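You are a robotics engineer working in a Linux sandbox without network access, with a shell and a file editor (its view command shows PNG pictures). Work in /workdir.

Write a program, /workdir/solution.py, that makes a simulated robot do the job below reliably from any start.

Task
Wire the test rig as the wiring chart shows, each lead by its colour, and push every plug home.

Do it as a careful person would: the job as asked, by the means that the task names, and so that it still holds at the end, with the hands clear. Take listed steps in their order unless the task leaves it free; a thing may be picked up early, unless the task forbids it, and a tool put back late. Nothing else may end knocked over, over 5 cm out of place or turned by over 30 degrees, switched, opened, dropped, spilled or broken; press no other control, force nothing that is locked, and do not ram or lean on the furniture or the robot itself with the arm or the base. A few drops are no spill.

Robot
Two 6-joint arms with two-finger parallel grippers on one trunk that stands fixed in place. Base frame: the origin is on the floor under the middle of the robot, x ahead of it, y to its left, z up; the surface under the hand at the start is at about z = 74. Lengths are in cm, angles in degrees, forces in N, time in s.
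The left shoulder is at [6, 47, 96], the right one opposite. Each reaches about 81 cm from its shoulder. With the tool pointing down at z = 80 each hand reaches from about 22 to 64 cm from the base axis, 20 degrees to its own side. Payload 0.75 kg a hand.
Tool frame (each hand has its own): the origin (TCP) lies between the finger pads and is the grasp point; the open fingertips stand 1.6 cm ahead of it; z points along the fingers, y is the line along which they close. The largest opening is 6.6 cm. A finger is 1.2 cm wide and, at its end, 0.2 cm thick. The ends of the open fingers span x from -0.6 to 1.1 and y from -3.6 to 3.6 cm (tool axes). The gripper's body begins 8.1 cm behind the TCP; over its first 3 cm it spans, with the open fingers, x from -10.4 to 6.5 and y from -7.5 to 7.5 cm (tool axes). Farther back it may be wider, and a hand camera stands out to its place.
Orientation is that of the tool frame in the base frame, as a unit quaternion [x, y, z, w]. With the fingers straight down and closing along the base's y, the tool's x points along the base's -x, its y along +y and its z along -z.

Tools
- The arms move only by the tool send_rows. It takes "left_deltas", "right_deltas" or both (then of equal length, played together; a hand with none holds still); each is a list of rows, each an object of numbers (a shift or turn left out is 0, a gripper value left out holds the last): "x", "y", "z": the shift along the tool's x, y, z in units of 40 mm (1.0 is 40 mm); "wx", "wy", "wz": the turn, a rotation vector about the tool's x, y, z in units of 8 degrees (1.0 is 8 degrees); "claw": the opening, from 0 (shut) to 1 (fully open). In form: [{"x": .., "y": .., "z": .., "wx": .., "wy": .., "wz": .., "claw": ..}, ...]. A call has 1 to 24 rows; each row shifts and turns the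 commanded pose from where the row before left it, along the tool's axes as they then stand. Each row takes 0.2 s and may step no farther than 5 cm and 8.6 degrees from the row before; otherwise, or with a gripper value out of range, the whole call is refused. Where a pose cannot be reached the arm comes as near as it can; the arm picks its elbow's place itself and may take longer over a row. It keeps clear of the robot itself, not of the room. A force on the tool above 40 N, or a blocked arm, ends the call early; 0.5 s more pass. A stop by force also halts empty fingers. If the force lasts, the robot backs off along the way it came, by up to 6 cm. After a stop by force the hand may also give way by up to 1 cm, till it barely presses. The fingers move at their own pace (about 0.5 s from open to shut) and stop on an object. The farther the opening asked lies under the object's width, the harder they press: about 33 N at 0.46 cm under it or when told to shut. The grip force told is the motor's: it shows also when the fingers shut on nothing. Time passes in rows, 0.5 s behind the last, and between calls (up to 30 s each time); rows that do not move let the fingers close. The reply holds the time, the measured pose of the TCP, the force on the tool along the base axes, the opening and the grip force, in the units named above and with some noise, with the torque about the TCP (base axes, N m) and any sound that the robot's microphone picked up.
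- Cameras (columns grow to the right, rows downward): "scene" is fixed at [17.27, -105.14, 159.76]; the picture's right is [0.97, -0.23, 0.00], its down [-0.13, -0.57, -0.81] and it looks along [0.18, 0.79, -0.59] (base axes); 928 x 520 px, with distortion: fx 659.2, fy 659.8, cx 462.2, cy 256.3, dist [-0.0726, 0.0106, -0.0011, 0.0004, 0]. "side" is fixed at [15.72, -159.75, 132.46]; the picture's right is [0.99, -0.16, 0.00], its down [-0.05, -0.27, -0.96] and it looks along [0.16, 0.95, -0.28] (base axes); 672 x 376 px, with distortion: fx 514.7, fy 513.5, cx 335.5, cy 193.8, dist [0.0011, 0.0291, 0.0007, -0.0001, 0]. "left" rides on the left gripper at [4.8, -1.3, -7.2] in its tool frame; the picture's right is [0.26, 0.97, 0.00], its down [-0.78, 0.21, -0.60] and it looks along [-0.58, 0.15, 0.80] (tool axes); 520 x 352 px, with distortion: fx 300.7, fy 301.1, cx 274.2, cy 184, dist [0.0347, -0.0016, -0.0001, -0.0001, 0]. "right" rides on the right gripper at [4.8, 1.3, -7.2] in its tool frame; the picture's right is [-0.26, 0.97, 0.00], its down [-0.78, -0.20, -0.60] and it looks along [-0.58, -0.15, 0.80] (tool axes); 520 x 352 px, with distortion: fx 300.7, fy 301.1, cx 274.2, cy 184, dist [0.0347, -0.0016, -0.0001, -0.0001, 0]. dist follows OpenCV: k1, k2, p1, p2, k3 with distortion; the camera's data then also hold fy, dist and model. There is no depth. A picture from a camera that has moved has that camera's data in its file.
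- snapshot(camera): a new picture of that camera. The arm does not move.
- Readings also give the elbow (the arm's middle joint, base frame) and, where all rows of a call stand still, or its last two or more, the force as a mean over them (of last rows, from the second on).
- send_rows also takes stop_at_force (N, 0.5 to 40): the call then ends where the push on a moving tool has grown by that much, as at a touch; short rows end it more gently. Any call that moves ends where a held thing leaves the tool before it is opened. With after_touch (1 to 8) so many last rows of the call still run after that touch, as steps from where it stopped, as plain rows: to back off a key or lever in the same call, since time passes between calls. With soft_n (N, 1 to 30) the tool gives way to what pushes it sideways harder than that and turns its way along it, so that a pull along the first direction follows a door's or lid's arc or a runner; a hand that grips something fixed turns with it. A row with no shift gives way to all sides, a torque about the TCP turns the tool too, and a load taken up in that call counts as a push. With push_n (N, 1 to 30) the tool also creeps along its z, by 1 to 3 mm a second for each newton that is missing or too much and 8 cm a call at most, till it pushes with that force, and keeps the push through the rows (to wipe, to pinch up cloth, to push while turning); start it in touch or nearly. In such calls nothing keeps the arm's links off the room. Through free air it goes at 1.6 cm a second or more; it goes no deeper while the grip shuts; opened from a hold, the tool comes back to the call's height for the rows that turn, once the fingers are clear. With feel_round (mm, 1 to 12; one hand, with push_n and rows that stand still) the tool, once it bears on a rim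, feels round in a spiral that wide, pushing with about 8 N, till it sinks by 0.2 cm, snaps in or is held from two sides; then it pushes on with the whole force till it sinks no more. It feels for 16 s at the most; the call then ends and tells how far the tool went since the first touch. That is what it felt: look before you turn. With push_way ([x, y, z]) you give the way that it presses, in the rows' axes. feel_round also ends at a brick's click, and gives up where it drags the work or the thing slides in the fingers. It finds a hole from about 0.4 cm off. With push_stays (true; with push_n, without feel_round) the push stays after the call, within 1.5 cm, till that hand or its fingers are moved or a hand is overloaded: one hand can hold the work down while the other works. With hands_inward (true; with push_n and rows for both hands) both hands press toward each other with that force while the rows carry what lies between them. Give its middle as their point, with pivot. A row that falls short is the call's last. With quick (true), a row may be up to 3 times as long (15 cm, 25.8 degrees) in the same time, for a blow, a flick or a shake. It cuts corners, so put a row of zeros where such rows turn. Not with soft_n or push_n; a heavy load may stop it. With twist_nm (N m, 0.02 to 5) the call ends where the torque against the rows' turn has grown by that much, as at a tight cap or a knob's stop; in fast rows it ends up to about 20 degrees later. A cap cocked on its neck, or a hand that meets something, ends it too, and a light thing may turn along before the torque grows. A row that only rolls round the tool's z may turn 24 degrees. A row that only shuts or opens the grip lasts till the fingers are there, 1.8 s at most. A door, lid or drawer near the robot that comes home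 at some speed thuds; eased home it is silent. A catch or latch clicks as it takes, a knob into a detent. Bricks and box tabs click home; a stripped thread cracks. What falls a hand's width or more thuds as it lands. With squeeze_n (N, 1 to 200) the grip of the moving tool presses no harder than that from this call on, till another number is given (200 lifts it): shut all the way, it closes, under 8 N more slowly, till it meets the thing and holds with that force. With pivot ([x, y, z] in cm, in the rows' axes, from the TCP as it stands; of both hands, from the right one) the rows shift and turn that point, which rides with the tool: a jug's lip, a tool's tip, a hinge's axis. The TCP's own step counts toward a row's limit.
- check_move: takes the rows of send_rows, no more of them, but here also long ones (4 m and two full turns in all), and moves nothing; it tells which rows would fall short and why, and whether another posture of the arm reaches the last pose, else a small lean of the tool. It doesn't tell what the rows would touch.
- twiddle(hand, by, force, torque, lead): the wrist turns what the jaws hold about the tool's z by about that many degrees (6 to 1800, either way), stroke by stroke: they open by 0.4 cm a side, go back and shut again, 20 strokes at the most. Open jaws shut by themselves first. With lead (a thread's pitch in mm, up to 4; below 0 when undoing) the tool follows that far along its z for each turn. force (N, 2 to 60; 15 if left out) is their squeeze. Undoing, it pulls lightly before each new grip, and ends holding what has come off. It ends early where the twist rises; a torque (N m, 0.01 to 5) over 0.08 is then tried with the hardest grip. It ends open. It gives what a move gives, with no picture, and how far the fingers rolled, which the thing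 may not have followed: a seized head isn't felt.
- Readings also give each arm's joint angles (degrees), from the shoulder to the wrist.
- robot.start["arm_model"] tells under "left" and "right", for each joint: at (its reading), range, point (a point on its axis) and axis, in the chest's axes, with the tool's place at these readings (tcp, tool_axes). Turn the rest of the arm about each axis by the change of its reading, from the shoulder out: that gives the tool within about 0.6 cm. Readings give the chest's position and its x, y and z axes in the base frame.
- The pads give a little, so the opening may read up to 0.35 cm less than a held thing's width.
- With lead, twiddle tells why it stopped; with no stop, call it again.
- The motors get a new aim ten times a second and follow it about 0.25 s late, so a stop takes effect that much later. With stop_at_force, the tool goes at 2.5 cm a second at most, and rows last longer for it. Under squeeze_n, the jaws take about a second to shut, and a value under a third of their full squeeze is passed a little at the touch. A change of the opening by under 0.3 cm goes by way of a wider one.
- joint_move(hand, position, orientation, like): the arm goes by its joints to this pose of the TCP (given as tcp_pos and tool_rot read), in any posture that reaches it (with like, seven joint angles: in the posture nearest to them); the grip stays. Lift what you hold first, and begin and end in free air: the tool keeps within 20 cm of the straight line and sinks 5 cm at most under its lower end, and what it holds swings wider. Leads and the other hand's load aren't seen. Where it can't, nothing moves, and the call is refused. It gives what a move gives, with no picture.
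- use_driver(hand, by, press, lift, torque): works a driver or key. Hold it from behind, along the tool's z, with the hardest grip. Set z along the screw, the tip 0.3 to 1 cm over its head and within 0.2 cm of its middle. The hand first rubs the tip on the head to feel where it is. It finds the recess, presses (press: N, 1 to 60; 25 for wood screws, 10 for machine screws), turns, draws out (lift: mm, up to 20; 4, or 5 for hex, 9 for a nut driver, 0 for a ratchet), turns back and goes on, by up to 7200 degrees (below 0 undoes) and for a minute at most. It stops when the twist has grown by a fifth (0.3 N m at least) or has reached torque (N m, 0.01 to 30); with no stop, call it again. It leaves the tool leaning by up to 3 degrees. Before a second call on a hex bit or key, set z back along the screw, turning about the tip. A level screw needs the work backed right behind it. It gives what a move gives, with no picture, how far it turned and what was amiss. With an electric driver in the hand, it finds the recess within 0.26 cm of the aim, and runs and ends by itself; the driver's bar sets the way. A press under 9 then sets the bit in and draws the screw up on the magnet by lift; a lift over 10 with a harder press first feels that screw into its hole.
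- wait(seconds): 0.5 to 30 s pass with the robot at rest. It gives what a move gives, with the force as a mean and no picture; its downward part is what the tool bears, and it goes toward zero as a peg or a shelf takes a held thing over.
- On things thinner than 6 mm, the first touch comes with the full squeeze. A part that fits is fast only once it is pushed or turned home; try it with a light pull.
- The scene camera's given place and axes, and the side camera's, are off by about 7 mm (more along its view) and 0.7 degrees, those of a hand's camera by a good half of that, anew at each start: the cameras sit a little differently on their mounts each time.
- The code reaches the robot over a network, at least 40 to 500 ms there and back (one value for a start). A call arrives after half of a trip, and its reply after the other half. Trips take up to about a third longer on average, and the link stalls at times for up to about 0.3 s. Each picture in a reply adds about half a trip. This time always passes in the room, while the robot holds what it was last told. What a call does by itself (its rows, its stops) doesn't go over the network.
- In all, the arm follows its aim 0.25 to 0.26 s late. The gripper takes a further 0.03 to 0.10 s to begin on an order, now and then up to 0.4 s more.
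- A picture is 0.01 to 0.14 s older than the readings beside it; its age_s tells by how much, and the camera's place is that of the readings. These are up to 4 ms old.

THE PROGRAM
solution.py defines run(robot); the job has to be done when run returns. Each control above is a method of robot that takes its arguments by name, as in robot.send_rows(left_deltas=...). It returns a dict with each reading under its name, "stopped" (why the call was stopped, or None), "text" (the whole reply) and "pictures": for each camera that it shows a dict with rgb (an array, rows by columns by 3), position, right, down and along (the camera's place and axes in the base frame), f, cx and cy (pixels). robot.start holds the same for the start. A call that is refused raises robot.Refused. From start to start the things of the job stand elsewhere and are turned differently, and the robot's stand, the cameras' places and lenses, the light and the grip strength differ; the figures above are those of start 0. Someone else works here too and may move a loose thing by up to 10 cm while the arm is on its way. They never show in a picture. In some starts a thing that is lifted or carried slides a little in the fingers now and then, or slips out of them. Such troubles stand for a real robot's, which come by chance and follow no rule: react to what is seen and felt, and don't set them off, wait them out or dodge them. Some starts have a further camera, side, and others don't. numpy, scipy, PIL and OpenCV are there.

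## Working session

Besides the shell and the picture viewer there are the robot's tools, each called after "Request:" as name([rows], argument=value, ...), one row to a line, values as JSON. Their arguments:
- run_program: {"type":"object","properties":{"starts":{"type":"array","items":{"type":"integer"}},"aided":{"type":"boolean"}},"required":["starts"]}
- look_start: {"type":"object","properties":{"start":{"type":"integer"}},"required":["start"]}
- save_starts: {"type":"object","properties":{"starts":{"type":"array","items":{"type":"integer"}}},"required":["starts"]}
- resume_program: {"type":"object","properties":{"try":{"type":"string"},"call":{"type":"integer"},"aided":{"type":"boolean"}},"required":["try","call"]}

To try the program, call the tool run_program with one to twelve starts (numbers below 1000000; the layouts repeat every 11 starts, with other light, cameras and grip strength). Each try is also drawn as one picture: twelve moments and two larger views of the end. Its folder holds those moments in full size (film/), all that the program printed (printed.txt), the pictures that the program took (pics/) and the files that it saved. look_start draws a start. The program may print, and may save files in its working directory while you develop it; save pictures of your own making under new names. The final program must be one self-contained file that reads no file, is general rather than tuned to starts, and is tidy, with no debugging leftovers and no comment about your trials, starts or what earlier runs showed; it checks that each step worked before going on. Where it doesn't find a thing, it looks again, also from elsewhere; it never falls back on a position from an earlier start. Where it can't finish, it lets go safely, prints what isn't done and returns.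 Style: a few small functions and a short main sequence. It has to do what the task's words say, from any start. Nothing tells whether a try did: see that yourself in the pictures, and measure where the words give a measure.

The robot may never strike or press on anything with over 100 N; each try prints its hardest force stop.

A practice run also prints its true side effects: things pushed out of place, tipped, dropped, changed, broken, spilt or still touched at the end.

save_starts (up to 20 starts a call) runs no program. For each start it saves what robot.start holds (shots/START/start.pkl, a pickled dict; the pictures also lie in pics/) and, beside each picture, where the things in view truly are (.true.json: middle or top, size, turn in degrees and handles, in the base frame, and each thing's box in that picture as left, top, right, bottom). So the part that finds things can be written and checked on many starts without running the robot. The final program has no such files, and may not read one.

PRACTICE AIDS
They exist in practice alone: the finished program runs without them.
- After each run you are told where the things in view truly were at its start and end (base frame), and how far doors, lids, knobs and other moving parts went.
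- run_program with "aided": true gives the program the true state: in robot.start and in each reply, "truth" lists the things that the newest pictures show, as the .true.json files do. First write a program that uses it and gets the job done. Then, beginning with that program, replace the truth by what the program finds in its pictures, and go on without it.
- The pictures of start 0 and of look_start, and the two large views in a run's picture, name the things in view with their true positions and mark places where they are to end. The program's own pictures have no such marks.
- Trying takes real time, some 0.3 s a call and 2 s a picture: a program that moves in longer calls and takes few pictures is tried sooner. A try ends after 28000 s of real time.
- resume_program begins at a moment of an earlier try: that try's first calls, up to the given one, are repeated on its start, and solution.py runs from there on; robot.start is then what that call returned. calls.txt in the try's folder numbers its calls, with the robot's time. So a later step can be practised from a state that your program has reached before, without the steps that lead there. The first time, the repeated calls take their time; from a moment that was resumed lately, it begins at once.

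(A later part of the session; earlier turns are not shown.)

```bash
cd /workdir && sed -n 1,420p src/d_job.py
```

```text
# ---------------------------------------------------------------- what is known

CELL = 0.125
CELLS = grid(np.arange(-30, 0, CELL), np.arange(-56, 60, CELL), [0.35]).reshape(round(30 / CELL), -1, 3)


class Job:
    """The wiring, the sockets that are done, and where the loose plugs and the cables were last seen."""

    def __init__(self, robot):
        self.arms = [Arm(robot, "left"), Arm(robot, "right")]
        self.wiring, self.done, self.gaps, self.plugs, self.fresh = {}, set(), {}, [], []
        self.table = np.full((len(COLOURS), *CELLS.shape[:2]), 0.2, np.float32)
        self.setbacks, self.parked, self.last_seen, self.least_quality = Counter(), set(), {}, 0.42

    def heard(self, sound):
        return sum(arm.sounds[sound] for arm in self.arms)

    def sockets(self, colour):
        return [socket for socket, wanted in self.wiring.items() if wanted == colour]

    def open_sockets(self, colour=None):
        return [socket for socket, wanted in self.wiring.items() if socket not in self.done and colour in (None, wanted)]

    def anchors(self, colour):
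        return [seated(socket) for socket in self.sockets(colour) if socket in self.done]

    def loose(self, colour):
        return [plug for plug in self.plugs if plug.colour == colour]

    def unseen(self):
        """The open sockets of leads that have a plug unaccounted for."""
        return [socket for socket in self.open_sockets()
                if len(self.loose(self.wiring[socket])) < len(self.open_sockets(self.wiring[socket]))]

    def forget(self, plug):
        self.last_seen[plug.colour] = plug.pose
        self.plugs = [other for other in self.plugs if other is not plug]

    def disturb(self):
        """Notes that a hand is about to touch the leads, so that what was measured no longer counts."""
        self.gaps, self.fresh = {}, []

    def park(self, arm):
        if arm not in self.parked:
            berth = tool_pose((-24, 38 * arm.sign, 22))
            arm.travel(berth)
            if arm.flipped:
                arm.unwind(berth)
            self.parked.add(arm)

    def go(self, arm, target, opening=FULL_OPENING):
        """Takes an empty hand somewhere, with the other out of its way."""
        for other in self.arms:
            if other is not arm or arm.flipped:
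                self.park(other)
        self.parked.discard(arm)
        arm.travel(target, claw=opening)

    def glance(self, arm):
        """Takes a picture and refines the arm's calibration; gives it whole, and without fingers and seated plugs."""
        picture = arm.picture()
        picture.maps = colour_maps(arm.past_fingers(picture))
        seats = [carry(seated(socket), plug_hull(socket.kind)) for socket in self.done]
        view = arm.past_fingers(picture).without(np.linalg.inv(picture.pose), seats)
        arm.register(view)
        picture.pose = view.pose
        return picture, view

    def look(self, arm):
        """Notes how the seated plugs sit and where the loose ones lie."""
        picture, view = self.glance(arm)
        shown = shows_well(view, CELLS)
        self.table[:, shown] = colours_in(view, CELLS[shown])
        for socket in list(self.done):
            gap = socket_gap(arm.past_fingers(picture), socket, self.wiring[socket])
            if gap == np.inf:
                print(f"The plug has come out of {socket.name}")
                note("GONE", socket.name)
                self.done.discard(socket)
                self.last_seen[self.wiring[socket]] = seated(socket, 3)
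            elif gap is not None:
                self.gaps[socket] = gap
        for colour, kind in {self.wiring[socket]: socket.kind for socket in self.open_sockets()}.items():
            self.remember(view, colour, find_plugs(view, colour, kind, self.least_quality))
        return view

    def remember(self, view, colour, found):
        kept = [old for old in self.loose(colour) if all(distance(old.pose, new.pose) > 2.2 for new in found)
                and not shows_well(view, carry(old.pose, plug_hull(old.kind))).all()]
        self.last_seen.update((colour, old.pose) for old in self.loose(colour)
                              if all(distance(old.pose, other.pose) > 2.2 for other in found + kept))
        ranked = sorted(found + kept, key=lambda plug: -plug.quality - 0.25 * (plug.view is view))
        self.plugs = [plug for plug in self.plugs if plug.colour != colour] + ranked[:len(self.open_sockets(colour))]

    def colours_at(self, points):
        """How much each point of the table looked like each lead's colour when it was last seen."""
        return np.array([on_map(layer, points) for layer in self.table])


def on_map(layer, points):
    return sample(layer, (points[..., :2] - CELLS[0, 0, :2])[..., ::-1] / CELL)


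def plug_hull(kind):
    return np.r_[body_corners(kind), grid([-BODY / 2 - RELIEF], (-0.3, 0.3), (-0.3, 0.3))]


def shows_well(view, points):
    sight = view.pose[:3, 3] - points
    return view.sees(view.project(points)) & (np.hypot(sight[..., 0], sight[..., 1]) < 1.1 * sight[..., 2])


def colours_in(view, points):
    pixels = view.project(points)
    return np.array([sample(view.maps[colour], pixels) for colour in COLOURS])


def trace_cable(job, plug):
    """Follows a plug's cable; gives its length from the plug's middle, its frame and any lead that covers it there."""
    own, bends, ahead = COLOURS.index(plug.colour), np.linspace(-24, 24, 9), np.array([0.5, 1.0, 1.5, 2.0])
    point, yaw, trail = carry(plug.pose, (-1.8, 0, 0))[:2], heading(plug.pose), []
    for length in np.arange(2.3, 22, 0.5):
        ways = np.radians(yaw + bends)
        probes = point - ahead[:, None] * np.c_[np.cos(ways), np.sin(ways)][:, None]
        shown = job.colours_at(probes)
        score = np.maximum(shown[own], 0.5 * shown.max(0)).mean(1) - 0.003 * abs(bends)
        best = score.argmax()
        beside = point + np.outer((-0.8, 0.8), (-np.sin(ways[best]), np.cos(ways[best])))
        if score[best] < 0.3 or (length > 3 and job.colours_at(beside)[own].min() > 0.6):
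            break
        point, yaw, here = probes[best, 0], yaw + bends[best], shown[:, best, 0]
        cover = COLOURS[here.argmax()] if here.max() > 0.5 > here[own] else None
        trail.append((length, shift(*point) @ turn("z", yaw - bends[best] / 2), cover))
    return trail


# ---------------------------------------------------------------- getting to know the place

def calibrate(job, arm):
    """Lets a hand learn its errors from its own fingers and from the rig's sockets."""
    for lean in (0, 8, -8):
        arm.forget()
        pictures = []
        for x, y, z, yaw, tilt in ((-16, 15, 12, -10, 20), (-13, 21, 9, -10, 28), (-16, 28, 12, 10, 12), (-13, 34, 9, 10, 16)):
            job.go(arm, tool_pose((x, y * arm.sign, z), yaw, tilt + lean))
            pictures.append(arm.picture())
        mounted = arm.learn_mount(pictures)
        if sum(arm.register(arm.past_fingers(picture)) for picture in pictures) >= 3 and mounted:
            return
    raise Mishap(f"the {arm.side} hand's camera doesn't make out the rig")


def read_chart(job):
    """Reads the colour for each socket from the chart, from more places until it makes sense."""
    votes = {socket: Counter() for socket in SOCKETS}
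    for arm in reversed(job.arms):
        for yaw in (-15, 0, -30):
            job.go(arm, tool_pose((-16, 6 * arm.sign, 24), yaw * arm.sign, 66))
            for socket, colour in zip(SOCKETS, symbol_colours(arm.past_fingers(arm.picture()))):
                votes[socket].update([colour] if colour else [])
            wiring = {socket: max(tally, key=tally.get) for socket, tally in votes.items() if tally}
            pairs = Counter((colour, socket.kind) for socket, colour in wiring.items())
            note("chart", list(wiring.values()))
            if len(wiring) == len(SOCKETS) and set(pairs.values()) == {2} and len(pairs) == len(set(wiring.values())):
                return wiring
    raise Mishap("the wiring chart can't be read")


def posts(job):
    """The places from which the hands look over the table."""
    return [(arm, x, y * arm.sign) for arm in job.arms[::-1] for x, ys in ((-24, (8, 24, 40)), (-14, (40, 24, 8))) for y in ys]


def survey(job, places, turned=0):
    for arm, x, y in places:
        job.go(arm, tool_pose((x, y, 17), turned - 10 * arm.sign, 0))
        job.look(arm)
    note("survey", " ".join("%s(%.0f,%.0f,%d)" % (p.colour[:2], *p.pose[:2, 3], heading(p.pose)) + "?" * int(p.quality < 0.6) for p in job.plugs), "missing", len(job.unseen()))


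def search(job):
    """Has a quick look for plugs that have gone missing, where they are likeliest."""
    likely = [job.last_seen.get(job.wiring[socket], seated(socket, 5)) for socket in job.unseen()]
    for post in sorted(posts(job), key=lambda post: min(distance(shift(post[1] + 5, post[2]), place) for place in likely)
                       + 12 * (post[0] in job.parked))[:2]:
        if job.unseen():
            survey(job, [post])


# ---------------------------------------------------------------- grips

# A grip's place along the lead, the tool's lean, and whether the hand faces the plug's nose.
Grip = namedtuple("Grip", "along tilt facing")
TILTS = (21, 17, 26, 12, 31, 35, 39, 42)
HOVER, SPARE = 4.0, 1.1
UNDER_PLUG = np.concatenate([grid(along, (-half, 0, half), np.arange(0.3, 3.9, 0.5))
                             for along, half in ((np.arange(-BODY, 0, 0.5), 0.8), ((-3.3, -3.8), 0.35))])
HAND = np.array([(x, y, -8.1) for x, half in ((-10.4, 2.5), (-2.5, 7.5), (2.5, 7.5), (6.5, 3.5)) for y in (-half, 0, half)])


def on_cable(grip):
    return grip.along < -BODY / 2


def thickness(kind, along):
    return CABLE_WIDTH + 0.2 if along < -BODY / 2 else MAKES[kind].width


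def footing(plug):
    """The frame of a plug's underside; one that lies nearly flat is taken to lie on the table."""
    x, y, z = plug.pose[:3, 3] - (0, 0, MAKES[plug.kind].height / 2)
    if z < 0.3 and abs(dip(plug.pose)) < 7:
        return shift(x, y) @ turn("z", heading(plug.pose))
    middle = shift(*plug.pose[:3, 3]) @ turn("z", heading(plug.pose)) @ turn("y", dip(plug.pose))
    return shift(z=max(0.2 - z, 0)) @ middle @ shift(z=-MAKES[plug.kind].height / 2)


def grasp_pose(foot, grip, above=0.0):
    """The tool's pose with the fingertips on both sides of a lead, just over its underside."""
    sine, cosine = np.sin(np.radians(grip.tilt)), np.cos(np.radians(grip.tilt))
    height = TIP_Z * cosine + TIP_BACK * sine + (0.0 if on_cable(grip) else 0.22)
    stance = shift(z=above) @ foot @ shift(grip.along) @ turn("z", 180 * grip.facing)
    return stance @ tool_pose((0.3 * cosine - 1.45 * sine, 0, height), 0, grip.tilt)


def usual_hold(kind, grip):
    """A plug's pose in the tool's frame after an exact grasp."""
    return np.linalg.solve(grasp_pose(np.eye(4), grip), shift(z=MAKES[kind].height / 2))


def within_fingers(tool, opening, points):
    """Whether any of these points lies in a finger or between the two."""
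    x, y, z = carry(np.linalg.inv(tool), points).T
    front, back = finger_corners(opening, 1, TIP_Z - z)
    return ((z < TIP_Z) & (x > front[0] - 0.2) & (x < back[0] + 0.2) & (abs(y) < back[1] + 0.2)).any()


def overhung(sockets, points):
    """How likely these points are to lie under the plugs of these sockets, or under the start of their cables."""
    x, y = points[:, :2].T
    under = [abs(y - socket.y) < np.interp(x, (-8, -4), (2.0, 0.9)) for socket in sockets]
    return np.mean(np.any(under, axis=0) * np.interp(x, (-10, -5), (0, 1)))


def fits(job, arm, tool, opening):
    """Whether the arm reaches a pose, with its hand clear of the table, the devices and the plugs in them."""
    x, y, z = carry(tool, np.concatenate([HAND, *finger_solids(opening)])).T
    for _, middle, width, height, _, _ in DEVICES:
        if ((x > -0.15) & (abs(y - middle) < width / 2 + 1) & (z < height + 1.4)).any():
            return False
    for socket in job.done:
        if abs(socket.y - tool[1, 3]) < 8 and within_fingers(tool, opening, UNDER_PLUG + (0, socket.y, 0)):
            return False
    return z.min() > -0.2 and abs(heading(tool @ turn("y", 180))) < 150 and arm.margin(tool) > 3


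def can_grasp(job, arm, foot, kind, grip):
    return all(fits(job, arm, grasp_pose(foot, grip, above), thickness(kind, grip.along) + SPARE) for above in (0, HOVER))


def can_insert(job, arm, socket, hold):
    return arm.sign * socket.y > -13 and fits(job, arm, seated(socket, -0.2) @ np.linalg.inv(hold), MAKES[socket.kind].width)


def nearer_first(job, y):
    return sorted(job.arms, key=lambda arm: -arm.sign * y)


def direct_grip(job, foot, socket, along):
    """An arm and a grip that can take a plug from this place right into the socket, or None."""
    for droop, tilt, arm in product((8, 0), TILTS, nearer_first(job, foot[1, 3] + socket.y)):
        grip = Grip(along, tilt, False)
        if (all(can_insert(job, arm, socket, usual_hold(socket.kind, grip) @ turn("y", -pitch)) for pitch in {droop, 0})
                and can_grasp(job, arm, foot, socket.kind, grip)):
            return arm, grip
    return None


def any_grip(job, foot, kind, along):
    """An arm and a grip that can at least pick a lead up, to lay it down better, or None."""
    tilts = (2, 10, 18, 26) if along < -BODY / 2 else (16, 8, 26, 34)
    for facing, tilt, arm in product((False, True), tilts, nearer_first(job, foot[1, 3])):
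        if can_grasp(job, arm, foot, kind, Grip(along, tilt, facing)):
            return arm, Grip(along, tilt, facing)
    return None


def strays(plug, points, views):
    """For each colour, which of these points show it, other than on the plug itself and as far as the views agree."""
    least = np.array([0.4 if colour == "white" else 0.6 for colour in COLOURS])[:, None]
    shown = (colours_in(views[0], points) > least) & views[0].sees(views[0].project(points))
    for view in views[1:]:
        shown[:len(HUES)] &= (colours_in(view, points)[:len(HUES)] > 0.3) | ~view.sees(view.project(points))
    into_plug = np.linalg.inv(plug.pose)
    eye, points = carry(into_plug, views[0].pose[:3, 3]), carry(into_plug, points)
    shown[COLOURS.index(plug.colour)] &= beside_body(points, eye, plug.kind, 0.2)
    shown[-1] &= beside_body(points - (1.5, 0, 0), eye - (1.5, 0, 0), plug.kind, 0) | (points[:, 0] < 0.6)
    return shown


def crowding(plug, foot, along, views):
    """How much of other leads is where the fingers come down, and between them."""
    make, loose = MAKES[plug.kind], along < -BODY / 2
    side = (CABLE_WIDTH if loose else make.width) / 2
    landing = grid(along + np.linspace(-0.66, 0.66, 5), np.outer((1, -1), side + np.array([0.25, 0.5, 0.8])), (0.2, 1.1, 2.0))
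    if loose:
        between = grid(along + np.arange(-pull_back(along) - 1, 1.3, 0.4), (-0.3, 0.3), (0.3, 1.3))
    else:
        between = grid(along + np.linspace(-0.7, 0.7, 5), side * np.array([-0.7, 0, 0.7]), make.height + np.array([0.2, 1.0]))
    shown = strays(plug, carry(foot, np.r_[landing, between]), views)
    own = shown[COLOURS.index(plug.colour)]
    own &= np.r_[(abs(landing[:, 1]) > 0.65) & (landing[:, 2] < 0.5 + (not loose)), np.zeros(len(between), bool)]
    weights = np.r_[np.where(abs(landing[:, 1]) > side + 0.7, 0.3, 1), np.ones(len(between))]
    top = carry(foot, grid(along + np.linspace(-0.6, 0.6, 5), side * np.array([-0.5, 0, 0.5]), [make.height]))
    hidden = 0 if loose or plug.colour == "white" else (colours_in(views[0], top)[COLOURS.index(plug.colour)] < 0.25).sum()
    return weights @ shown.any(0) + weights @ own + 0.7 * hidden


def crossed(plug, foot, along):
    """Whether the lead's own other half runs across it near this place."""
    side = thickness(plug.kind, along) / 2 + 0.5
    flanks = grid((-side, side), along + np.arange(-2.6, 2.7, 0.2), [0.3])[:, [1, 0, 2]]
    return strays(plug, carry(foot, flanks), [plug.view])[COLOURS.index(plug.colour)].reshape(2, -1).any(1).all()


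def blocked(job, plug, foot, along):
    """Whether a finger would come down on another loose plug."""
    side = (CABLE_WIDTH if along < -BODY / 2 else MAKES[plug.kind].width) / 2 + SPARE / 2 + 0.15
    tips = carry(foot, grid(along + np.array([-0.5, 0, 0.5]), (-side, side), [0.6]))
    return any((abs(carry(np.linalg.inv(other.pose), tips)) < body_corners(other.kind).max(0) + (0.1, 0.1, 1)).all(1).any()
               for other in job.plugs if other is not plug)


def nose_covered(job, plug):
    points = carry(plug.pose, grid(np.arange(0.4, BODY / 2 + MAKES[plug.kind].nose, 0.25), (-0.95, -0.3, 0.3, 0.95), (0.6, 1.4)))
    return strays(plug, points, [plug.view]).any(0).sum() > 2 or overhung(job.done, points) > 0.1


def pull_back(along):
    """How far a cable that is gripped there is drawn back before it is lifted."""
    return min(1 - along, 6.0)


def lift_height(along):
    return 2.5 - 0.6 * along


# ---------------------------------------------------------------- planning

# A clean grip takes no other cable along; a direct one takes the plug right into its socket.
Plan = namedtuple("Plan", "cost plug socket foot arm grip clean direct")


def socket_for(job, plug):
    """The plug's socket; the two ends of a lead keep their order from left to right."""
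    sockets = job.open_sockets(plug.colour)
    ends = [other.pose[1, 3] for other in job.loose(plug.colour)]
    if len(ends) < 2:
        return min(sockets, key=lambda socket: abs(socket.y - plug.pose[1, 3]))
    return sockets[0] if plug.pose[1, 3] >= np.mean(ends) else sockets[-1]


def hooking(job, plug, strands):
    """The harm in taking a plug over the cables of these sockets, when its own cable lies under them."""
    goal, (left, right) = socket_for(job, plug).y, job.sockets(plug.colour)
    beyond = [abs(goal - strand.y) for strand in strands if (plug.pose[1, 3] - strand.y) * (goal - strand.y) < 0]
    return 0.1 * max(beyond, default=0) * (1 + (left.y - right.y) / 15)


def final_loop(job, colour):
    """Roughly where a lead will lie once it is plugged in, as a closed outline."""
    left, right = job.sockets(colour)
    middle, half = np.array([-BODY - RELIEF, (left.y + right.y) / 2]), (left.y - right.y) / 2
    bight = np.mean([carry(plug.pose, (-15, 0, 0))[:2] for plug in job.loose(colour)], axis=0)
    way = unit(unit(bight - middle) - (0.7, 0)) * 0.9 * np.sqrt(max(CABLE_LENGTH ** 2 / 4 - half ** 2, 1))
    angles = np.linspace(0, np.pi, 15)[:, None]
    loop = middle + np.cos(angles) * (0, half) + np.sin(angles) * way
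    return np.r_[[(10, left.y)], loop, [(10, right.y)]].astype(np.float32)


def shadowing(plug, sockets):
    """The harm in filling these sockets while a loose plug lies close before them."""
    x, y = plug.pose[:2, 3]
    return np.interp(x, (-13, -7), (0, 1.5)) * max(np.interp(abs(y - socket.y), (2, 4.5), (1, 0)) for socket in sockets)


def lies_over(job, upper, lower):
    """Whether one lead shows in a gap of another's cable."""
    over, under = (job.table[COLOURS.index(colour)] for colour in (upper, lower))
    thin = under - cv2.blur(under, (13, 13))
    radii, angles = grid((0.7, 1.0, 1.4), np.linspace(0, np.pi, 24)).T
    points, ways = CELLS[over > 0.6][:, None, :2], (radii * [np.cos(angles), np.sin(angles)]).T
    return ((on_map(thin, points + ways) > 0.45) & (on_map(thin, points - ways) > 0.45)).any(1).sum() > 5


def burying(job, colour, later):
    """The harm that a lead does to a later one, by dragging it along and by coming to lie on its plugs."""
    way = max(abs(socket_for(job, plug).y - plug.pose[1, 3]) for plug in job.loose(colour))
    harm, loop = lies_over(job, later, colour) * (0.5 + 0.05 * way), final_loop(job, colour)
    for plug in job.loose(later):
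        inside = cv2.pointPolygonTest(loop, tuple(map(float, plug.pose[:2, 3])), True)
        harm += np.interp(abs(inside), (1.5, 4.5), (1.5, 0)) + 0.5 * shadowing(plug, job.sockets(colour))
        harm += np.interp(inside, (-2, 2), (0, 1)) * (0.3 + hooking(job, plug, job.sockets(colour)))
    return harm


def regrets(job):
    """For each lead, the harm of the best order that begins with it."""
    colours = sorted({plug.colour for plug in job.plugs})
    harm = {pair: burying(job, *pair) for pair in permutations(colours, 2)}
    best = {first: min(sum(harm[pair] for pair in combinations((first, *rest), 2))
                       for rest in permutations(set(colours) - {first})) for first in colours}
    return {colour: total - min(best.values()) for colour, total in best.items()}


def holds_to_try(job, plug, views):
    """Places to grip a plug or its cable, each with its cost and whether it is clean, the cheapest first."""
```

```bash
cd /workdir && sed -n 420,840p src/d_job.py
```

```text
    """Places to grip a plug or its cable, each with its cost and whether it is clean, the cheapest first."""
    trail, anchors = trace_cable(job, plug), job.anchors(plug.colour)
    places = [(extra, footing(plug), along) for along, extra in ((-0.4, 0), (-0.8, 0.3), (0.1, 0.3), (0.5, 0.7))]
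    places += [(2.4 + 0.06 * length, frame @ shift(length), -length) for length, frame, _ in trail[2:-3] if length < 17
               and all(10 < distance(shift(z=lift_height(-length)) @ frame, anchor) < CABLE_LENGTH - length for anchor in anchors)]
    holds = []
    for cost, foot, along in places:
        covers = {cover for length, _, cover in trail if length > -along}
        cost += sum(hooking(job, plug, set(job.sockets(cover)) & job.done) for cover in covers - {None})
        cost += job.setbacks[plug.colour, round(along / 3)] + 3 * blocked(job, plug, foot, along)
        cage = grid(along + np.array([-1.2, -0.3, 0.6]), np.array([-0.5, 0, 0.5]) * (thickness(plug.kind, along) + SPARE), [0])
        risk = overhung(job.done, carry(foot, cage))
        cost += 6 * risk
        crowd = crowding(plug, foot, along, views) + 6 * crossed(plug, foot, along)
        clean = crowd < 2.5 + 2 * job.setbacks[plug.colour]
        cost += 6 * crowd / (crowd + 5) if along < -BODY / 2 else min(0.3 * crowd, 0.6 + 0.04 * crowd)
        holds.append((cost, along, foot, clean))
    return sorted(holds, key=lambda hold: hold[0])


def plan_for(job, plug, views):
    """The best way to get on with a plug, or None."""
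    socket, best = socket_for(job, plug), None
    for cost, along, foot, clean in holds_to_try(job, plug, views):
        if best and cost > best.cost:
            break
        direct = direct_grip(job, foot, socket, along) if clean and along > -BODY / 2 else None
        way = direct or any_grip(job, foot, plug.kind, along)
        cost += 0.8 * (not direct and along > -BODY / 2)
        if way and (not best or cost < best.cost):
            best = Plan(cost, plug, socket, foot, *way, clean, bool(direct))
    return best


def best_plan(job):
    """The plug to go on with: a lead that is begun is finished first, and none is buried without need."""
    regret, choices = regrets(job), []
    for plug in job.plugs:
        socket, y = socket_for(job, plug), plug.pose[1, 3]
        rank = -2.0 if job.anchors(plug.colour) else regret[plug.colour]
        rank += sum(1.5 * ((y - twin.pose[1, 3]) * (socket.y - twin.pose[1, 3]) < 0) + shadowing(twin, [socket])
                    for twin in job.loose(plug.colour) if twin is not plug)
        choices.append((rank + 0.01 * abs(socket.y - y) + job.setbacks[plug.colour], plug))
    best = (np.inf, None)
    for rank, plug in sorted(choices, key=lambda choice: choice[0]):
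        plan = plan_for(job, plug, [plug.view]) if rank < best[0] else None
        if plan and rank + 0.6 * plan.cost + 0.3 * (plan.arm in job.parked) < best[0]:
            best = rank + 0.6 * plan.cost + 0.3 * (plan.arm in job.parked), plan
    note("regret", " ".join("%s%.1f" % (c[:2], r) for c, r in regret.items()))
    return best[1]


def clutter(job, plug, places):
    """How much of other leads there is around each of these places for a plug."""
    shown, itself = job.table.copy(), [plug.pose @ shift(along) for along in np.arange(-2, 2.6, 0.5)]
    for frame in itself + [frame for _, frame, _ in trace_cable(job, plug)]:
        shown[COLOURS.index(plug.colour), np.linalg.norm(CELLS[..., :2] - frame[:2, 3], axis=2) < 1.0] = 0
    around = np.r_[grid(np.arange(-2.5, 3.1, 0.5), np.arange(-2.25, 2.3, 0.5), [0]), grid(np.arange(-6, -2.9, 0.5), (-0.5, 0.5), [0])]
    return on_map(cv2.blur(shown.max(0), (3, 3)), around @ places[:, :3, :3].transpose(0, 2, 1) + places[:, None, :3, 3]).mean(1)


def free_place(job, plan, start, reach):
    """A clear place within reach of start to lay a held lead's plug down, if possible one that leads on to its socket."""
    plug, grip = plan.plug, plan.grip
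    yaws = [yaw for yaw in range(-60, 61, 20) if abs(yaw - heading(start)) < 100]
    yaws += [heading(start) - np.sign(heading(start)) * turned for turned in (0, 45, 90)]
    x, y, yaw = grid(np.arange(-21, -5.9, 1.5), np.arange(-46, 48, 1.5), yaws).T
    places = np.array([shift(*spot[:2]) @ turn("z", spot[2]) for spot in zip(x, y, yaw)])
    held, tail = (((np.linalg.inv(start) @ places @ shift(along))[:, :2, 3] - (along, 0)) for along in (grip.along, grip.along - 10))
    moved = np.linalg.norm(held, axis=1)
    costs = 25 * clutter(job, plug, places) + 0.07 * moved + 0.3 * np.maximum(3 - moved, 0) + 0.025 * abs(y - plan.socket.y)
    costs += 0.03 * np.linalg.norm(tail, axis=1) + 0.08 * np.maximum(-tail[:, 0], 0) + 0.003 * abs(yaw)
    best = (np.inf, start)
    for index in [index for index in np.argsort(costs) if moved[index] < reach][:600]:
        place, cost = places[index], costs[index]
        if cost > best[0]:
            break
        lifted = shift(z=lift_height(grip.along)) @ place @ shift(grip.along)
        if (all(distance(lifted, anchor) < CABLE_LENGTH - 5 + grip.along for anchor in job.anchors(plug.colour))
                and can_grasp(job, plan.arm, place, plug.kind, grip)):
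            onward = all(direct_grip(job, shift(1.5, side) @ place, plan.socket, -0.4) for side in (-2, 2))
            best = min(best, (cost + 0.25 * reach * (not onward), place), key=lambda each: each[0])
    return best[1]


# ---------------------------------------------------------------- handling the plugs

def aimed(target, yaw, tilt, ahead):
    """The tool's pose that has a target at this place in the tool's frame."""
    return tool_pose(target, yaw, tilt) @ shift(*-np.array(ahead))


def look_down(job, arm, place, aside=0.0):
    """Looks at a plug's place and its cable from as steeply above as the arm can."""
    target = carry(place, (-3.5, 0, 0))
    outward = np.degrees(np.arctan2(*(target - arm.shoulder)[1::-1]))
    stances = [aimed(target, yaw + aside, tilt, ahead) for tilt in (-10, 0, 10, 20, 30, 40)
               for ahead in ((-6, 0, 17), (-5, 0, 13)) for yaw in (0, outward)]
    job.go(arm, next((stance for stance in stances if arm.margin(stance) > 3), stances[-1]))
    job.fresh.append(job.look(arm))


def survey_plan(job, plan):
    """Looks from above until the best plan rests on a fresh and steep view; gives that plan, or None."""
    for _ in range(4):
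        if not plan or (plan.plug.view in job.fresh and shows_well(plan.plug.view, plan.plug.pose[:3, 3])):
            return plan
        plug = plan.plug
        look_down(job, nearer_first(job, plug.pose[1, 3] + 5 * plan.arm.sign)[0], plug.pose, 20 * np.sin(7 * job.setbacks[plug.colour]))
        if not any(other.view is job.fresh[-1] and distance(other.pose, plug.pose) < 2.2 for other in job.loose(plug.colour)):
            job.forget(plug)
            job.setbacks[plug.colour] += 0.15
        plan = best_plan(job)
    return None


def look_close(job, plan):
    """Looks at a plug from where it will be gripped, which tells its height; gives the plan that follows, or None."""
    plug, stance = plan.plug, grasp_pose(plan.foot, plan.grip)
    stance = pose(stance[:3, :3], plug.pose[:3, 3]) @ shift(1, 0, -7.4)
    job.go(plan.arm, shift(z=max(5.6 - stance[2, 3], 0)) @ stance)
    _, view = job.glance(plan.arm)
    found = plug_in_depth(view, plug)
    if found is None:
        job.fresh.clear()
        job.setbacks.update({plug.colour: 0.15, (plug.colour, 0): 0.8})
        return None
    job.forget(plug)
    job.plugs.append(plug._replace(pose=found))
    return plan_for(job, job.plugs[-1], [plug.view, view])


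def pick(job, plan):
    """Grips a plug or its cable and draws it out from under other cables; gives the plug's pose in the tool's frame."""
    arm, plug, grip = plan.arm, plan.plug, plan.grip
    width = thickness(plug.kind, grip.along)
    job.go(arm, grasp_pose(plan.foot, grip, HOVER), width + SPARE)
    job.disturb()
    for above in (2.4, 1.0, 0.0):
        arm.move(grasp_pose(plan.foot, grip, above), pace=0.8 if above else 0.4)
    for _ in range(3):
        short = arm.tool[2, 3] - grasp_pose(plan.foot, grip)[2, 3]
        if short < 0.22 or arm.force[2] > 7:
            break
        arm.move(grasp_pose(plan.foot, grip), pace=0.4)
    note("down", arm.tool[:3, 3] - grasp_pose(plan.foot, grip)[:3, 3], arm.force)
    if short > 0.5:
        raise Mishap("a finger came down on something")
    if arm.force[2] > 9:
        arm.move(shift(z=0.08) @ arm.tool)
    hold = usual_hold(plug.kind, grip)
    hold[[0, 2], 3] = np.linalg.solve(arm.tool, plug.pose)[[0, 2], 3]
    arm.grip(0)
    note("grip", arm.opening, width, arm.force)
    if arm.opening < 0.12:
        raise Mishap("the fingers shut on nothing")
    if on_cable(grip) and arm.opening > width + 0.2:
        raise Mishap("the fingers caught more than the cable")
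    job.forget(plug)
    if on_cable(grip) or nose_covered(job, plug):
        back = plan.foot @ shift(-pull_back(min(grip.along, -2.5)))
        note("back")
        arm.move(grasp_pose(plan.foot, grip, 0.3), grasp_pose(back, grip, 0.8), pace=1.0)
    return hold


def holds_plug(arm, kind):
    return -0.23 < arm.opening - MAKES[kind].width < 0.05


def on_its_side(arm, kind):
    make = MAKES[kind]
    return make.width != make.height and not holds_plug(arm, kind) and arm.opening > make.height - 0.3


def check_hold(job, arm, plug, hold):
    """Looks how the plug sits between the fingers now."""
    camera = arm.tool_in_camera()
    view = job.glance(arm)[0].without(camera, finger_solids(arm.opening, [-arm.sign])[:1], 2)
    found = held_plug(view, plug, camera @ hold)
    change = step_between(camera @ hold, found)
    note("hold", np.degrees(change[:3]), change[3:], arm.opening)
    return np.linalg.solve(camera, found)


def workable_hold(job, arm, socket, hold):
    """The hold to aim by: a plug that the hand can't bring level goes in slightly tipped. None if it is too far off."""
    tip = shift(BODY / 2 + MAKES[socket.kind].nose)
    holds = (hold @ tip @ turn("y", pitch) @ np.linalg.inv(tip) for pitch in (0, 3, -3, 6, -6, 9, -9))
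    return next((each for each in holds if can_insert(job, arm, socket, each)), None)


def insert(arm, socket, hold, aside, above):
    """Leads a held plug's nose into a socket and pushes until it snaps home; tells whether it did.

    It comes in from above and from the side away from the shoulder, so that no joint has to reverse.
    """
    nose, outward, snaps = MAKES[socket.kind].nose, np.sign(socket.y - arm.shoulder[1]), arm.sounds["snap"]

    def at(depth, out=0.0, up=0.0):
        return shift(y=aside + out * outward) @ seated(socket, nose - depth, above + up) @ np.linalg.inv(hold)

    for depth, out, up in ((-1.7, 0.55, 0.6), (-1.1, 0.3, 0.4), (-0.6, 0.12, 0.25), (-0.25, 0, 0.15)):
        arm.move(at(depth, out, up), pace=1.2)
    log = [arm.tool[:3, 3] - at(-0.25, 0, 0.15)[:3, 3]]
    arm.move(at(0, 0, 0.12), at(0.25), pace=0.15, push=3)
    for force in (6, 8, 10, 13, 17, 20, 21, 23):
        depth = (arm.tool @ hold)[0, 3] + BODY / 2 + nose
        log += [force, (arm.tool @ hold @ shift(BODY / 2 + nose))[:3, 3] - (0, socket.y, SOCKET_Z)]
        if force > 6 and depth < 0.025 * force:
            break
        arm.move(at(min(depth + 0.45, nose + 0.15)), pace=0.2, push=force)
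        if arm.sounds["snap"] > snaps:
            arm.move(at(nose))
            note("IN", (aside, above), *log)
            return True
    note("MISS", (aside, above), *log)
    arm.move(at(-2.4), pace=0.8)
    return False


def plug_in(job, plan, hold):
    """Brings a held plug to its socket and tries around the hole until it goes in; tells whether it did."""
    arm, socket, colour = plan.arm, plan.socket, plan.plug.colour
    waiting = seated(socket, MAKES[socket.kind].nose + 3.0, 2.5)
    backdrop = -8 * np.sign(socket.y) if LOOKALIKES.get(colour) == socket.face else 0
    height = TRAVEL_HEIGHT if job.anchors(colour) else TRAVEL_HEIGHT + 4
    for tries in (((0, 0), (0, 0.15)), ((-0.2, 0), (0.2, 0)), ((0, -0.2), (0, 0.35)), ((-0.35, 0.1), (0.35, 0.1))):
        if not holds_plug(arm, socket.kind):
            return False
        arm.travel(shift(y=backdrop) @ waiting @ np.linalg.inv(hold), height)
        hold, height = check_hold(job, arm, plan.plug, hold), 0
        aim = workable_hold(job, arm, socket, hold)
        if aim is None or not holds_plug(arm, socket.kind):
            return False
        if backdrop:
            arm.move(waiting @ np.linalg.inv(aim))
            job.glance(arm)
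        if any(insert(arm, socket, aim, *offset) for offset in tries):
            return True
    return False


def let_go(arm):
    """Opens the fingers just enough and takes them out and away."""
    arm.grip(min(arm.opening + 1.4, FULL_OPENING))
    arm.move(arm.tool @ shift(z=-2.6), pace=1.5)
    arm.move(shift(-2.0, 0, 2.8) @ arm.tool, pace=1.5, claw=FULL_OPENING)


def rolled_over(job, plan, place):
    """The tool's pose that tips a plug, held by the wrong faces, onto the next one at this place."""
    axis, way = shift(z=MAKES[plan.plug.kind].height / 2), (-1) ** job.setbacks["rolls"]
    job.setbacks["rolls"] += 1
    poses = [grasp_pose(place @ axis @ turn("x", way * roll) @ np.linalg.inv(axis), plan.grip, 1.1) for roll in (55, -55, 42, -42, 0)]
    return next((each for each in poses if fits(job, plan.arm, each, plan.arm.opening + 1.4)), poses[-1])


def lay_down(job, plan):
    """Lays a held lead's plug down in a clear place, not far off if another cable may come along; gives that place."""
    arm, grip, kind = plan.arm, plan.grip, plan.plug.kind
    held = arm.tool @ np.linalg.inv(grasp_pose(np.eye(4), grip))
    start, low = shift(*held[:2, 3]) @ turn("z", heading(held)), held[2, 3] < 2
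    sure = plan.clean and not on_cable(grip) and arm.opening < MAKES[kind].width + 0.05
    place = free_place(job, plan, start, 60 if sure or not low else 9)
    note("lay", start[:2, 3], heading(start), place[:2, 3], heading(place))
    if on_cable(grip):
        height = lift_height(grip.along)
        arm.move(grasp_pose(start, grip, height), grasp_pose(place @ shift(-0.3 * grip.along), grip, height - 1), pace=1.5)
    elif low and distance(start, place) < 9:
        arm.move(grasp_pose(start, grip, 1.0), grasp_pose(place, grip, 1.0), pace=1.2)
    else:
        arm.travel(grasp_pose(place, grip, 3))
    if not on_cable(grip) and on_its_side(arm, kind) and (plan.clean or arm.opening < MAKES[kind].width):
        note("ROLL", arm.opening)
        tipped = rolled_over(job, plan, place)
        arm.move(shift(z=1) @ tipped, tipped, pace=1.2)
    else:
        arm.move(grasp_pose(place, grip, 0.7 if on_cable(grip) else 0.25), pace=1.2)
    let_go(arm)
    return place


def carry_out(job, plan):
    """Takes a plug to its socket, or else lays it down where the next try is easier."""
    note("DO", plan.arm.side, plan.grip, plan.clean, plan.direct, plan.cost, plan.plug.colour, plan.plug.pose[:3, 3], heading(plan.plug.pose), dip(plan.plug.pose))
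    colour = plan.plug.colour
    hold = pick(job, plan)
    if plan.direct and plug_in(job, plan, hold):
        job.done.add(plan.socket)
        job.setbacks[colour] = job.setbacks[colour, 0] = 0
        let_go(plan.arm)
        job.look(plan.arm)
    else:
        job.last_seen[colour] = place = lay_down(job, plan)
        job.setbacks[colour, 0] *= 0.5 if on_cable(plan.grip) else 1
        job.setbacks.update({colour: 0.3 if plan.direct else 0.1, (colour, round(plan.grip.along / 3)): 0.4})
        look_down(job, plan.arm, place)


def press_home(job, socket, gap):
    """Grips a plug that has worked loose in its socket and pushes it in again."""
    job.done.discard(socket)
    ways = [(arm, usual_hold(socket.kind, Grip(-0.4, tilt, False))) for tilt in TILTS for arm in nearer_first(job, socket.y)]
    arm, hold = next((way for way in ways if can_insert(job, way[0], socket, way[1])), ways[-1])
    tool = seated(socket, gap) @ np.linalg.inv(hold)
    job.go(arm, shift(-1, 0, HOVER) @ tool, MAKES[socket.kind].width + SPARE)
    job.disturb()
    for above in (1.2, 0):
        arm.move(shift(z=above) @ tool, pace=0.8)
    arm.grip(0)
    note("PRESS", socket.name, gap, arm.opening)
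    if arm.opening > 0.8:
        job.done.add(socket)
        for force, share in ((6, 0.5), (10, 1), (14, 1), (0, 1)):
            arm.move(shift(share * gap + 0.015 * force) @ tool, pace=0.3, push=force)
    let_go(arm)
    job.look(arm)


def recover(job):
    """Puts down whatever the hands hold and gets them clear."""
    for arm in set(job.arms) - job.parked:
        for step in (put_down, let_go, job.look):
            try:
                step(arm)
            except Mishap as mishap:
                print(f"Trouble with the {arm.side} hand: {mishap}")


def put_down(arm):
    tool = arm.tool
    if 0.12 < arm.opening < 2.4 and tool[2, 3] > 5.5 and arm.reply[arm.side + "_grip_force"] > 10:
        back = shift(min(-9 - tool[0, 3], 0)) @ tool
        arm.move(back, shift(z=2.6 - tool[2, 3]) @ back, pace=1.5)


def attempt(job, plan):
    """Gets on with one plug; after a mishap the hands are emptied and clear."""
    snaps = job.heard("snap")
    try:
        for look in (survey_plan, look_close):
            fresh = plan if look is look_close and on_cable(plan.grip) else look(job, plan)
            if not fresh:
                return
            plan = fresh
        carry_out(job, plan)
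    except Mishap as mishap:
        print(f"Trouble with the {plan.plug.colour} lead: {mishap}")
        note("MISHAP", mishap)
        if job.heard("snap") > snaps:
            job.done.add(plan.socket)
        job.setbacks.update({plan.plug.colour: 0.3, (plan.plug.colour, round(plan.grip.along / 3)): 1.2})
        recover(job)


def wire_up(job):
    """Works through the plugs, looking for those that go missing, ever less choosily."""
    searches, missing = [(0, 0.42), (0, 0.42), (20, 0.35), (-20, 0.28), (10, 0.2)], len(job.unseen())
    for step in range(40):
        if not job.open_sockets() or max(arm.reply["time_s"] for arm in job.arms) > TIME_LIMIT:
            return
        if job.plugs and len(job.unseen()) > missing:
            search(job)
        plan = best_plan(job)
        while not plan and searches:
            turned, job.least_quality = searches.pop(0)
            job.plugs = []
            survey(job, posts(job), turned)
            plan = best_plan(job)
        if not plan:
            return
        missing = len(job.unseen())
        note("PLAN", step, plan.plug.colour, plan.socket.name, np.round(plan.plug.pose[:2, 3]), "t", round(max(a.reply["time_s"] for a in job.arms)), round(time.process_time()))
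        pops = job.heard("pop")
        attempt(job, plan)
        if job.heard("pop") > pops:
            note("POP")
            inspect(job)


def inspect(job):
    """Measures how each plug sits and presses home any that isn't seen to be so; tells whether all were."""
    for socket in SOCKETS:
        arm = nearer_first(job, socket.y + 0.1)[0]
        for aside, yaw in ((-2.2, 0), (0, 25), (0, -25)):
            if socket in job.done and socket not in job.gaps:
                job.go(arm, aimed((-1.5, socket.y + aside, SOCKET_Z), yaw, 14, (-4, 0, 10)))
                job.look(arm)
    gaps = {socket: job.gaps.get(socket, 0.25) for socket in SOCKETS if socket in job.done}
    note("gaps", np.array(list(gaps.values())))
    loose = [socket for socket, gap in gaps.items() if gap > (0.3 if job.setbacks[socket] else 0.16)]
    for socket in loose:
        job.setbacks[socket] += 1
        try:
            press_home(job, socket, gaps[socket])
        except Mishap as mishap:
            print(f"Trouble at {socket.name}: {mishap}")
            recover(job)
    return not loose and not job.open_sockets()


def run(robot):
    job = Job(robot)
    try:
        for arm in job.arms:
            calibrate(job, arm)
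        job.wiring = read_chart(job)
        for _ in range(4):
            wire_up(job)
            if inspect(job):
                break
    except Mishap as mishap:
        print("Stopped:", mishap)
    for arm in job.arms:
        job.park(arm)
    for socket in SOCKETS:
        if socket not in job.done:
            print("Not wired:", socket.name)
```

```bash
cd /workdir && ls && cat devrec.py devnote.py vl.py jl.py
```

```text
__pycache__
ba.pkl
ba.py
base.py
build.py
cal1.pkl
cal1.py
cal2.py
cal3.py
cal4.pkl
cal4.py
cams7.pkl
devnote.py
devrec.py
devrec_add.py
dv.py
e1.py
e2.py
e3.py
ed1.py
fing.py
fing2.py
fr.py
jl.py
ll.py
mc.py
mk.sh
mm.py
mont.py
mx.py
nt.sh
od.py
p1.py
pics
pl1.py
plugs.pkl
replay.out
replay.py
rigfit.py
rl.py
runs
sc.py
sg.py
shots
sol_020.py
solution.py
sq.py
src
src_015
src_018
src_020
src_022
start0
t1.py
t10.py
t11.py
t12.py
t13.py
t14.py
t15.py
t16.py
t17.py
t2.py
t3.py
t3b.py
t4.py
t5.py
t6.py
t7.py
t8.py
t9.py
t_ch.py
t_chart.py
t_cmd.py
t_crop.py
t_dims.py
t_k2.py
t_kp.py
t_plug.py
t_q.py
t_reg.py
t_side.py
top.py
v
vl.py
white.pkl
x1.py
x2.py
x20.py
x3.py
x4.py
x5.py
x6.py
x7.py
x8.py
xc.py

# ---- dev recorder
import pickle as _pickle, traceback as _tb
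np.set_printoptions(precision=2, suppress=True, linewidth=200)
def _strip(r):
    r = dict(r)
    if r.get("pictures"):
        r["pictures"] = {k: {a: b for a, b in p.items() if a != "rgb"} for k, p in r["pictures"].items()}
    return r
class _Rec:
    def __init__(s, robot):
        s._r = robot; s.start = robot.start; s.Refused = robot.Refused; s.log = [("start", {}, _strip(robot.start))]
    def __getattr__(s, name):
        f = getattr(s._r, name)
        def call(**kw):
            try: r = f(**kw)
            except s.Refused as e:
                s.log.append((name, kw, {"refused": str(e)})); raise
            s.log.append((name, kw, _strip(r))); return r
        return call
_run = run
import builtins as _b
def run(robot):
    global REC
    REC = rec = _Rec(robot)
    try: _run(rec)
    except Exception: print(_tb.format_exc())
    finally: _pickle.dump(rec.log, open("log.pkl", "wb")); _pickle.dump(_VIEWS, open("views.pkl", "wb"))
_VIEWS, _LOOKS = {}, []
def _state(job):
    return dict(done=[s.name for s in job.done],wiring={s.name:c for s,c in job.wiring.items()},setbacks={getattr(k,"name",k):v for k,v in job.setbacks.items()},views=_LOOKS[::-1][:30],
        plugs=[(p.colour,p.kind,p.pose,p.quality,p.view.picture['index']) for p in job.plugs],parked=[a.side for a in job.parked],
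        arms=[dict(calibration=a.calibration,joints=a.joints,reported=a.reported,covariance=a.covariance,opening=a.opening) for a in job.arms])
_glance0, _look0 = Job.glance, Job.look
def _glance(job,arm,*a,**k):
    pic,view=_glance0(job,arm,*a,**k); i=pic.picture['index']=len(REC.log)-1
    _VIEWS[i]=dict(pose=pic.pose,joints=pic.joints,opening=pic.opening,side=arm.side,tic=arm.tool_in_camera(),cal=arm.calibration,file=pic.picture.get('file'),lens={k:v for k,v in pic.picture.items() if k!='rgb'},kind='glance',**_state(job))
    return pic,view
def _look(job,arm,*a,**k):
    v=_look0(job,arm,*a,**k); i=len(REC.log)-1; _LOOKS.append(i); _VIEWS[i].update(_state(job),kind='look'); return v
Job.glance, Job.look = _glance, _look

import time

NOTES=[]
def note(*a,quiet=False):
    def f(x):
        if isinstance(x,(float,np.floating)): return '%.2f'%x
        if isinstance(x,tuple): return '('+' '.join(map(f,x))+')'
        return str(x)
    if not quiet:
        n=len(REC.log)-1 if 'REC' in globals() else 0
        with open('notes.txt','a') as o: print(n,*map(f,a),file=o)
def extra(r):
    t=' | '.join(l for l in r['text'].split('\n') if not l.startswith(('time_s','left','right','chest','stopped')))
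    return t.replace('the left tool went since the first touch','went').replace('the right tool went since the first touch','went')+' | '+str(r['stopped']).split('): ')[-1].split(';')[0]
from rl import *
def note(*a,**k): pass
exec(src())
KIND=dict(orange='dc',red='dc',blue='net',white='usb',purple='usb',green='net',yellow='jack')
_c={}
def views(run):
    if run not in _c: _c[run]=pickle.load(open(f'runs/{run}/views.pkl','rb'))
    return _c[run]
def hull(kind): return np.r_[body_corners(kind), [(-BODY / 2 - RELIEF, y, z) for y in (-0.3, 0.3) for z in (-0.3, 0.3)]]
def getview(run,i,hide=True):
    V=views(run); i=max(k for k in V if k<=i); d=V[i]
    pic=dict(d['lens']); pic['rgb']=cv2.imread(d['file'])[...,::-1].copy()
    v=View(pic,d['joints'],d['opening']); v.pose=d['pose']; v.index=i; v.tic=d['tic']; v.side=d['side']
    w=v.without(d['tic'],finger_solids(v.opening)); v.maps=w.maps=colour_maps(w)
    v.done=w.done=[s for s in SOCKETS if s.name in d['done']]
    if not hide: return v
    return w.without(np.linalg.inv(v.pose),[carry(seated(s),hull(s.kind)) for s in w.done])
def draw(v,plugs=(),lines=(),text='',z=1):
    im=cv2.resize(v.picture['rgb'][...,::-1],None,fx=z,fy=z,interpolation=cv2.INTER_CUBIC); tx=[]
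    for p in plugs:
        f=np.linalg.solve(v.pose,p.pose); px=(v.pixels(f,plug_outline(f,p.kind).points)+.5)*z
        for x,y in px: cv2.circle(im,(int(x),int(y)),1 if z>1 else 0,(0,255,0) if p.colour!='green' else (255,0,255),-1)
        tx.append((px.mean(0),'%.2f'%p.quality))
    for L in lines:
        for x,y in (v.project(L)+.5)*z: cv2.circle(im,(int(x),int(y)),2,(255,255,0),-1)
    im=im[::-1,::-1].copy(); H,W=im.shape[:2]
    for (x,y),t in tx: cv2.putText(im,t,(int(W-x+12),int(H-y-14)),0,.45,(0,255,255),1)
    cv2.putText(im,f'{v.index} {text}',(5,18),0,.6,(0,255,255),2); return im
from vl import *
exec(open('src/d_job.py').read())
import time,functools
@functools.lru_cache(60)
def gv(run,i): return getview(run,i)
@functools.lru_cache(4)
def startof(run):
    st=rload(run,False)[0][2]
    for p in st['pictures'].values(): p['rgb']=cv2.imread(p['file'])[...,::-1].copy()
    return st
def paint(job):
    for v in job.views[::-1]:
        s=shows_well(v,CELLS); job.table[:,s]=colours_in(v,CELLS[s])
def jobat(run,i):
    V=views(run); i=max(k for k in V if k<=i); d=V[i]
    r=Fake(); r.start=startof(run); job=Job(r); by={s.name:s for s in SOCKETS}
    job.wiring={by[n]:c for n,c in d['wiring'].items()}; job.done={by[n] for n in d['done']}; job.setbacks=Counter(d['setbacks'])
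    job.views=[gv(run,k) for k in d['views']]; paint(job); job.plugs=[Plug(c,k,p,q,gv(run,j)) for c,k,p,q,j in d['plugs']]
    for a,s in zip(job.arms,d['arms']): a.__dict__.update(s)
    job.parked={a for a in job.arms if a.side in d['parked']}; job.index=i
    return job

def mosaic(job,s=6,xr=(2,-32),yr=(52,-48)):
    ys,xs=np.meshgrid(np.arange(yr[0],yr[1],-1/s),np.arange(xr[0],xr[1],-1/s)); P=np.dstack([xs,ys,0.4+0*xs])
    im=np.zeros(P.shape,np.uint8); want=np.ones(xs.shape,bool)
    for v in job.views:
        m=want&shows_well(v,P); im[m]=sample(v.picture['rgb'],v.project(P[m]))[:,::-1]; want&=~m
    for v in job.views:
        m=want&v.sees(v.project(P)); im[m]=0.5*sample(v.picture['rgb'],v.project(P[m]))[:,::-1]; want&=~m
    px=lambda p:(int((yr[0]-p[1])*s),int((xr[0]-p[0])*s))
    for k in SOCKETS: cv2.circle(im,px((0.8,k.y)),5,BGR[job.wiring[k]],-1 if k in job.done else 1)
    return im,px
BGR=dict(red=(0,0,255),orange=(0,140,255),yellow=(0,255,255),green=(0,200,0),blue=(255,80,0),purple=(255,0,160),white=(255,255,255))
def first_plan(run):
    for l in open(f'runs/{run}/notes.txt'):
        t=l.split()
        if t[1]=='PLAN': return int(t[0])
```

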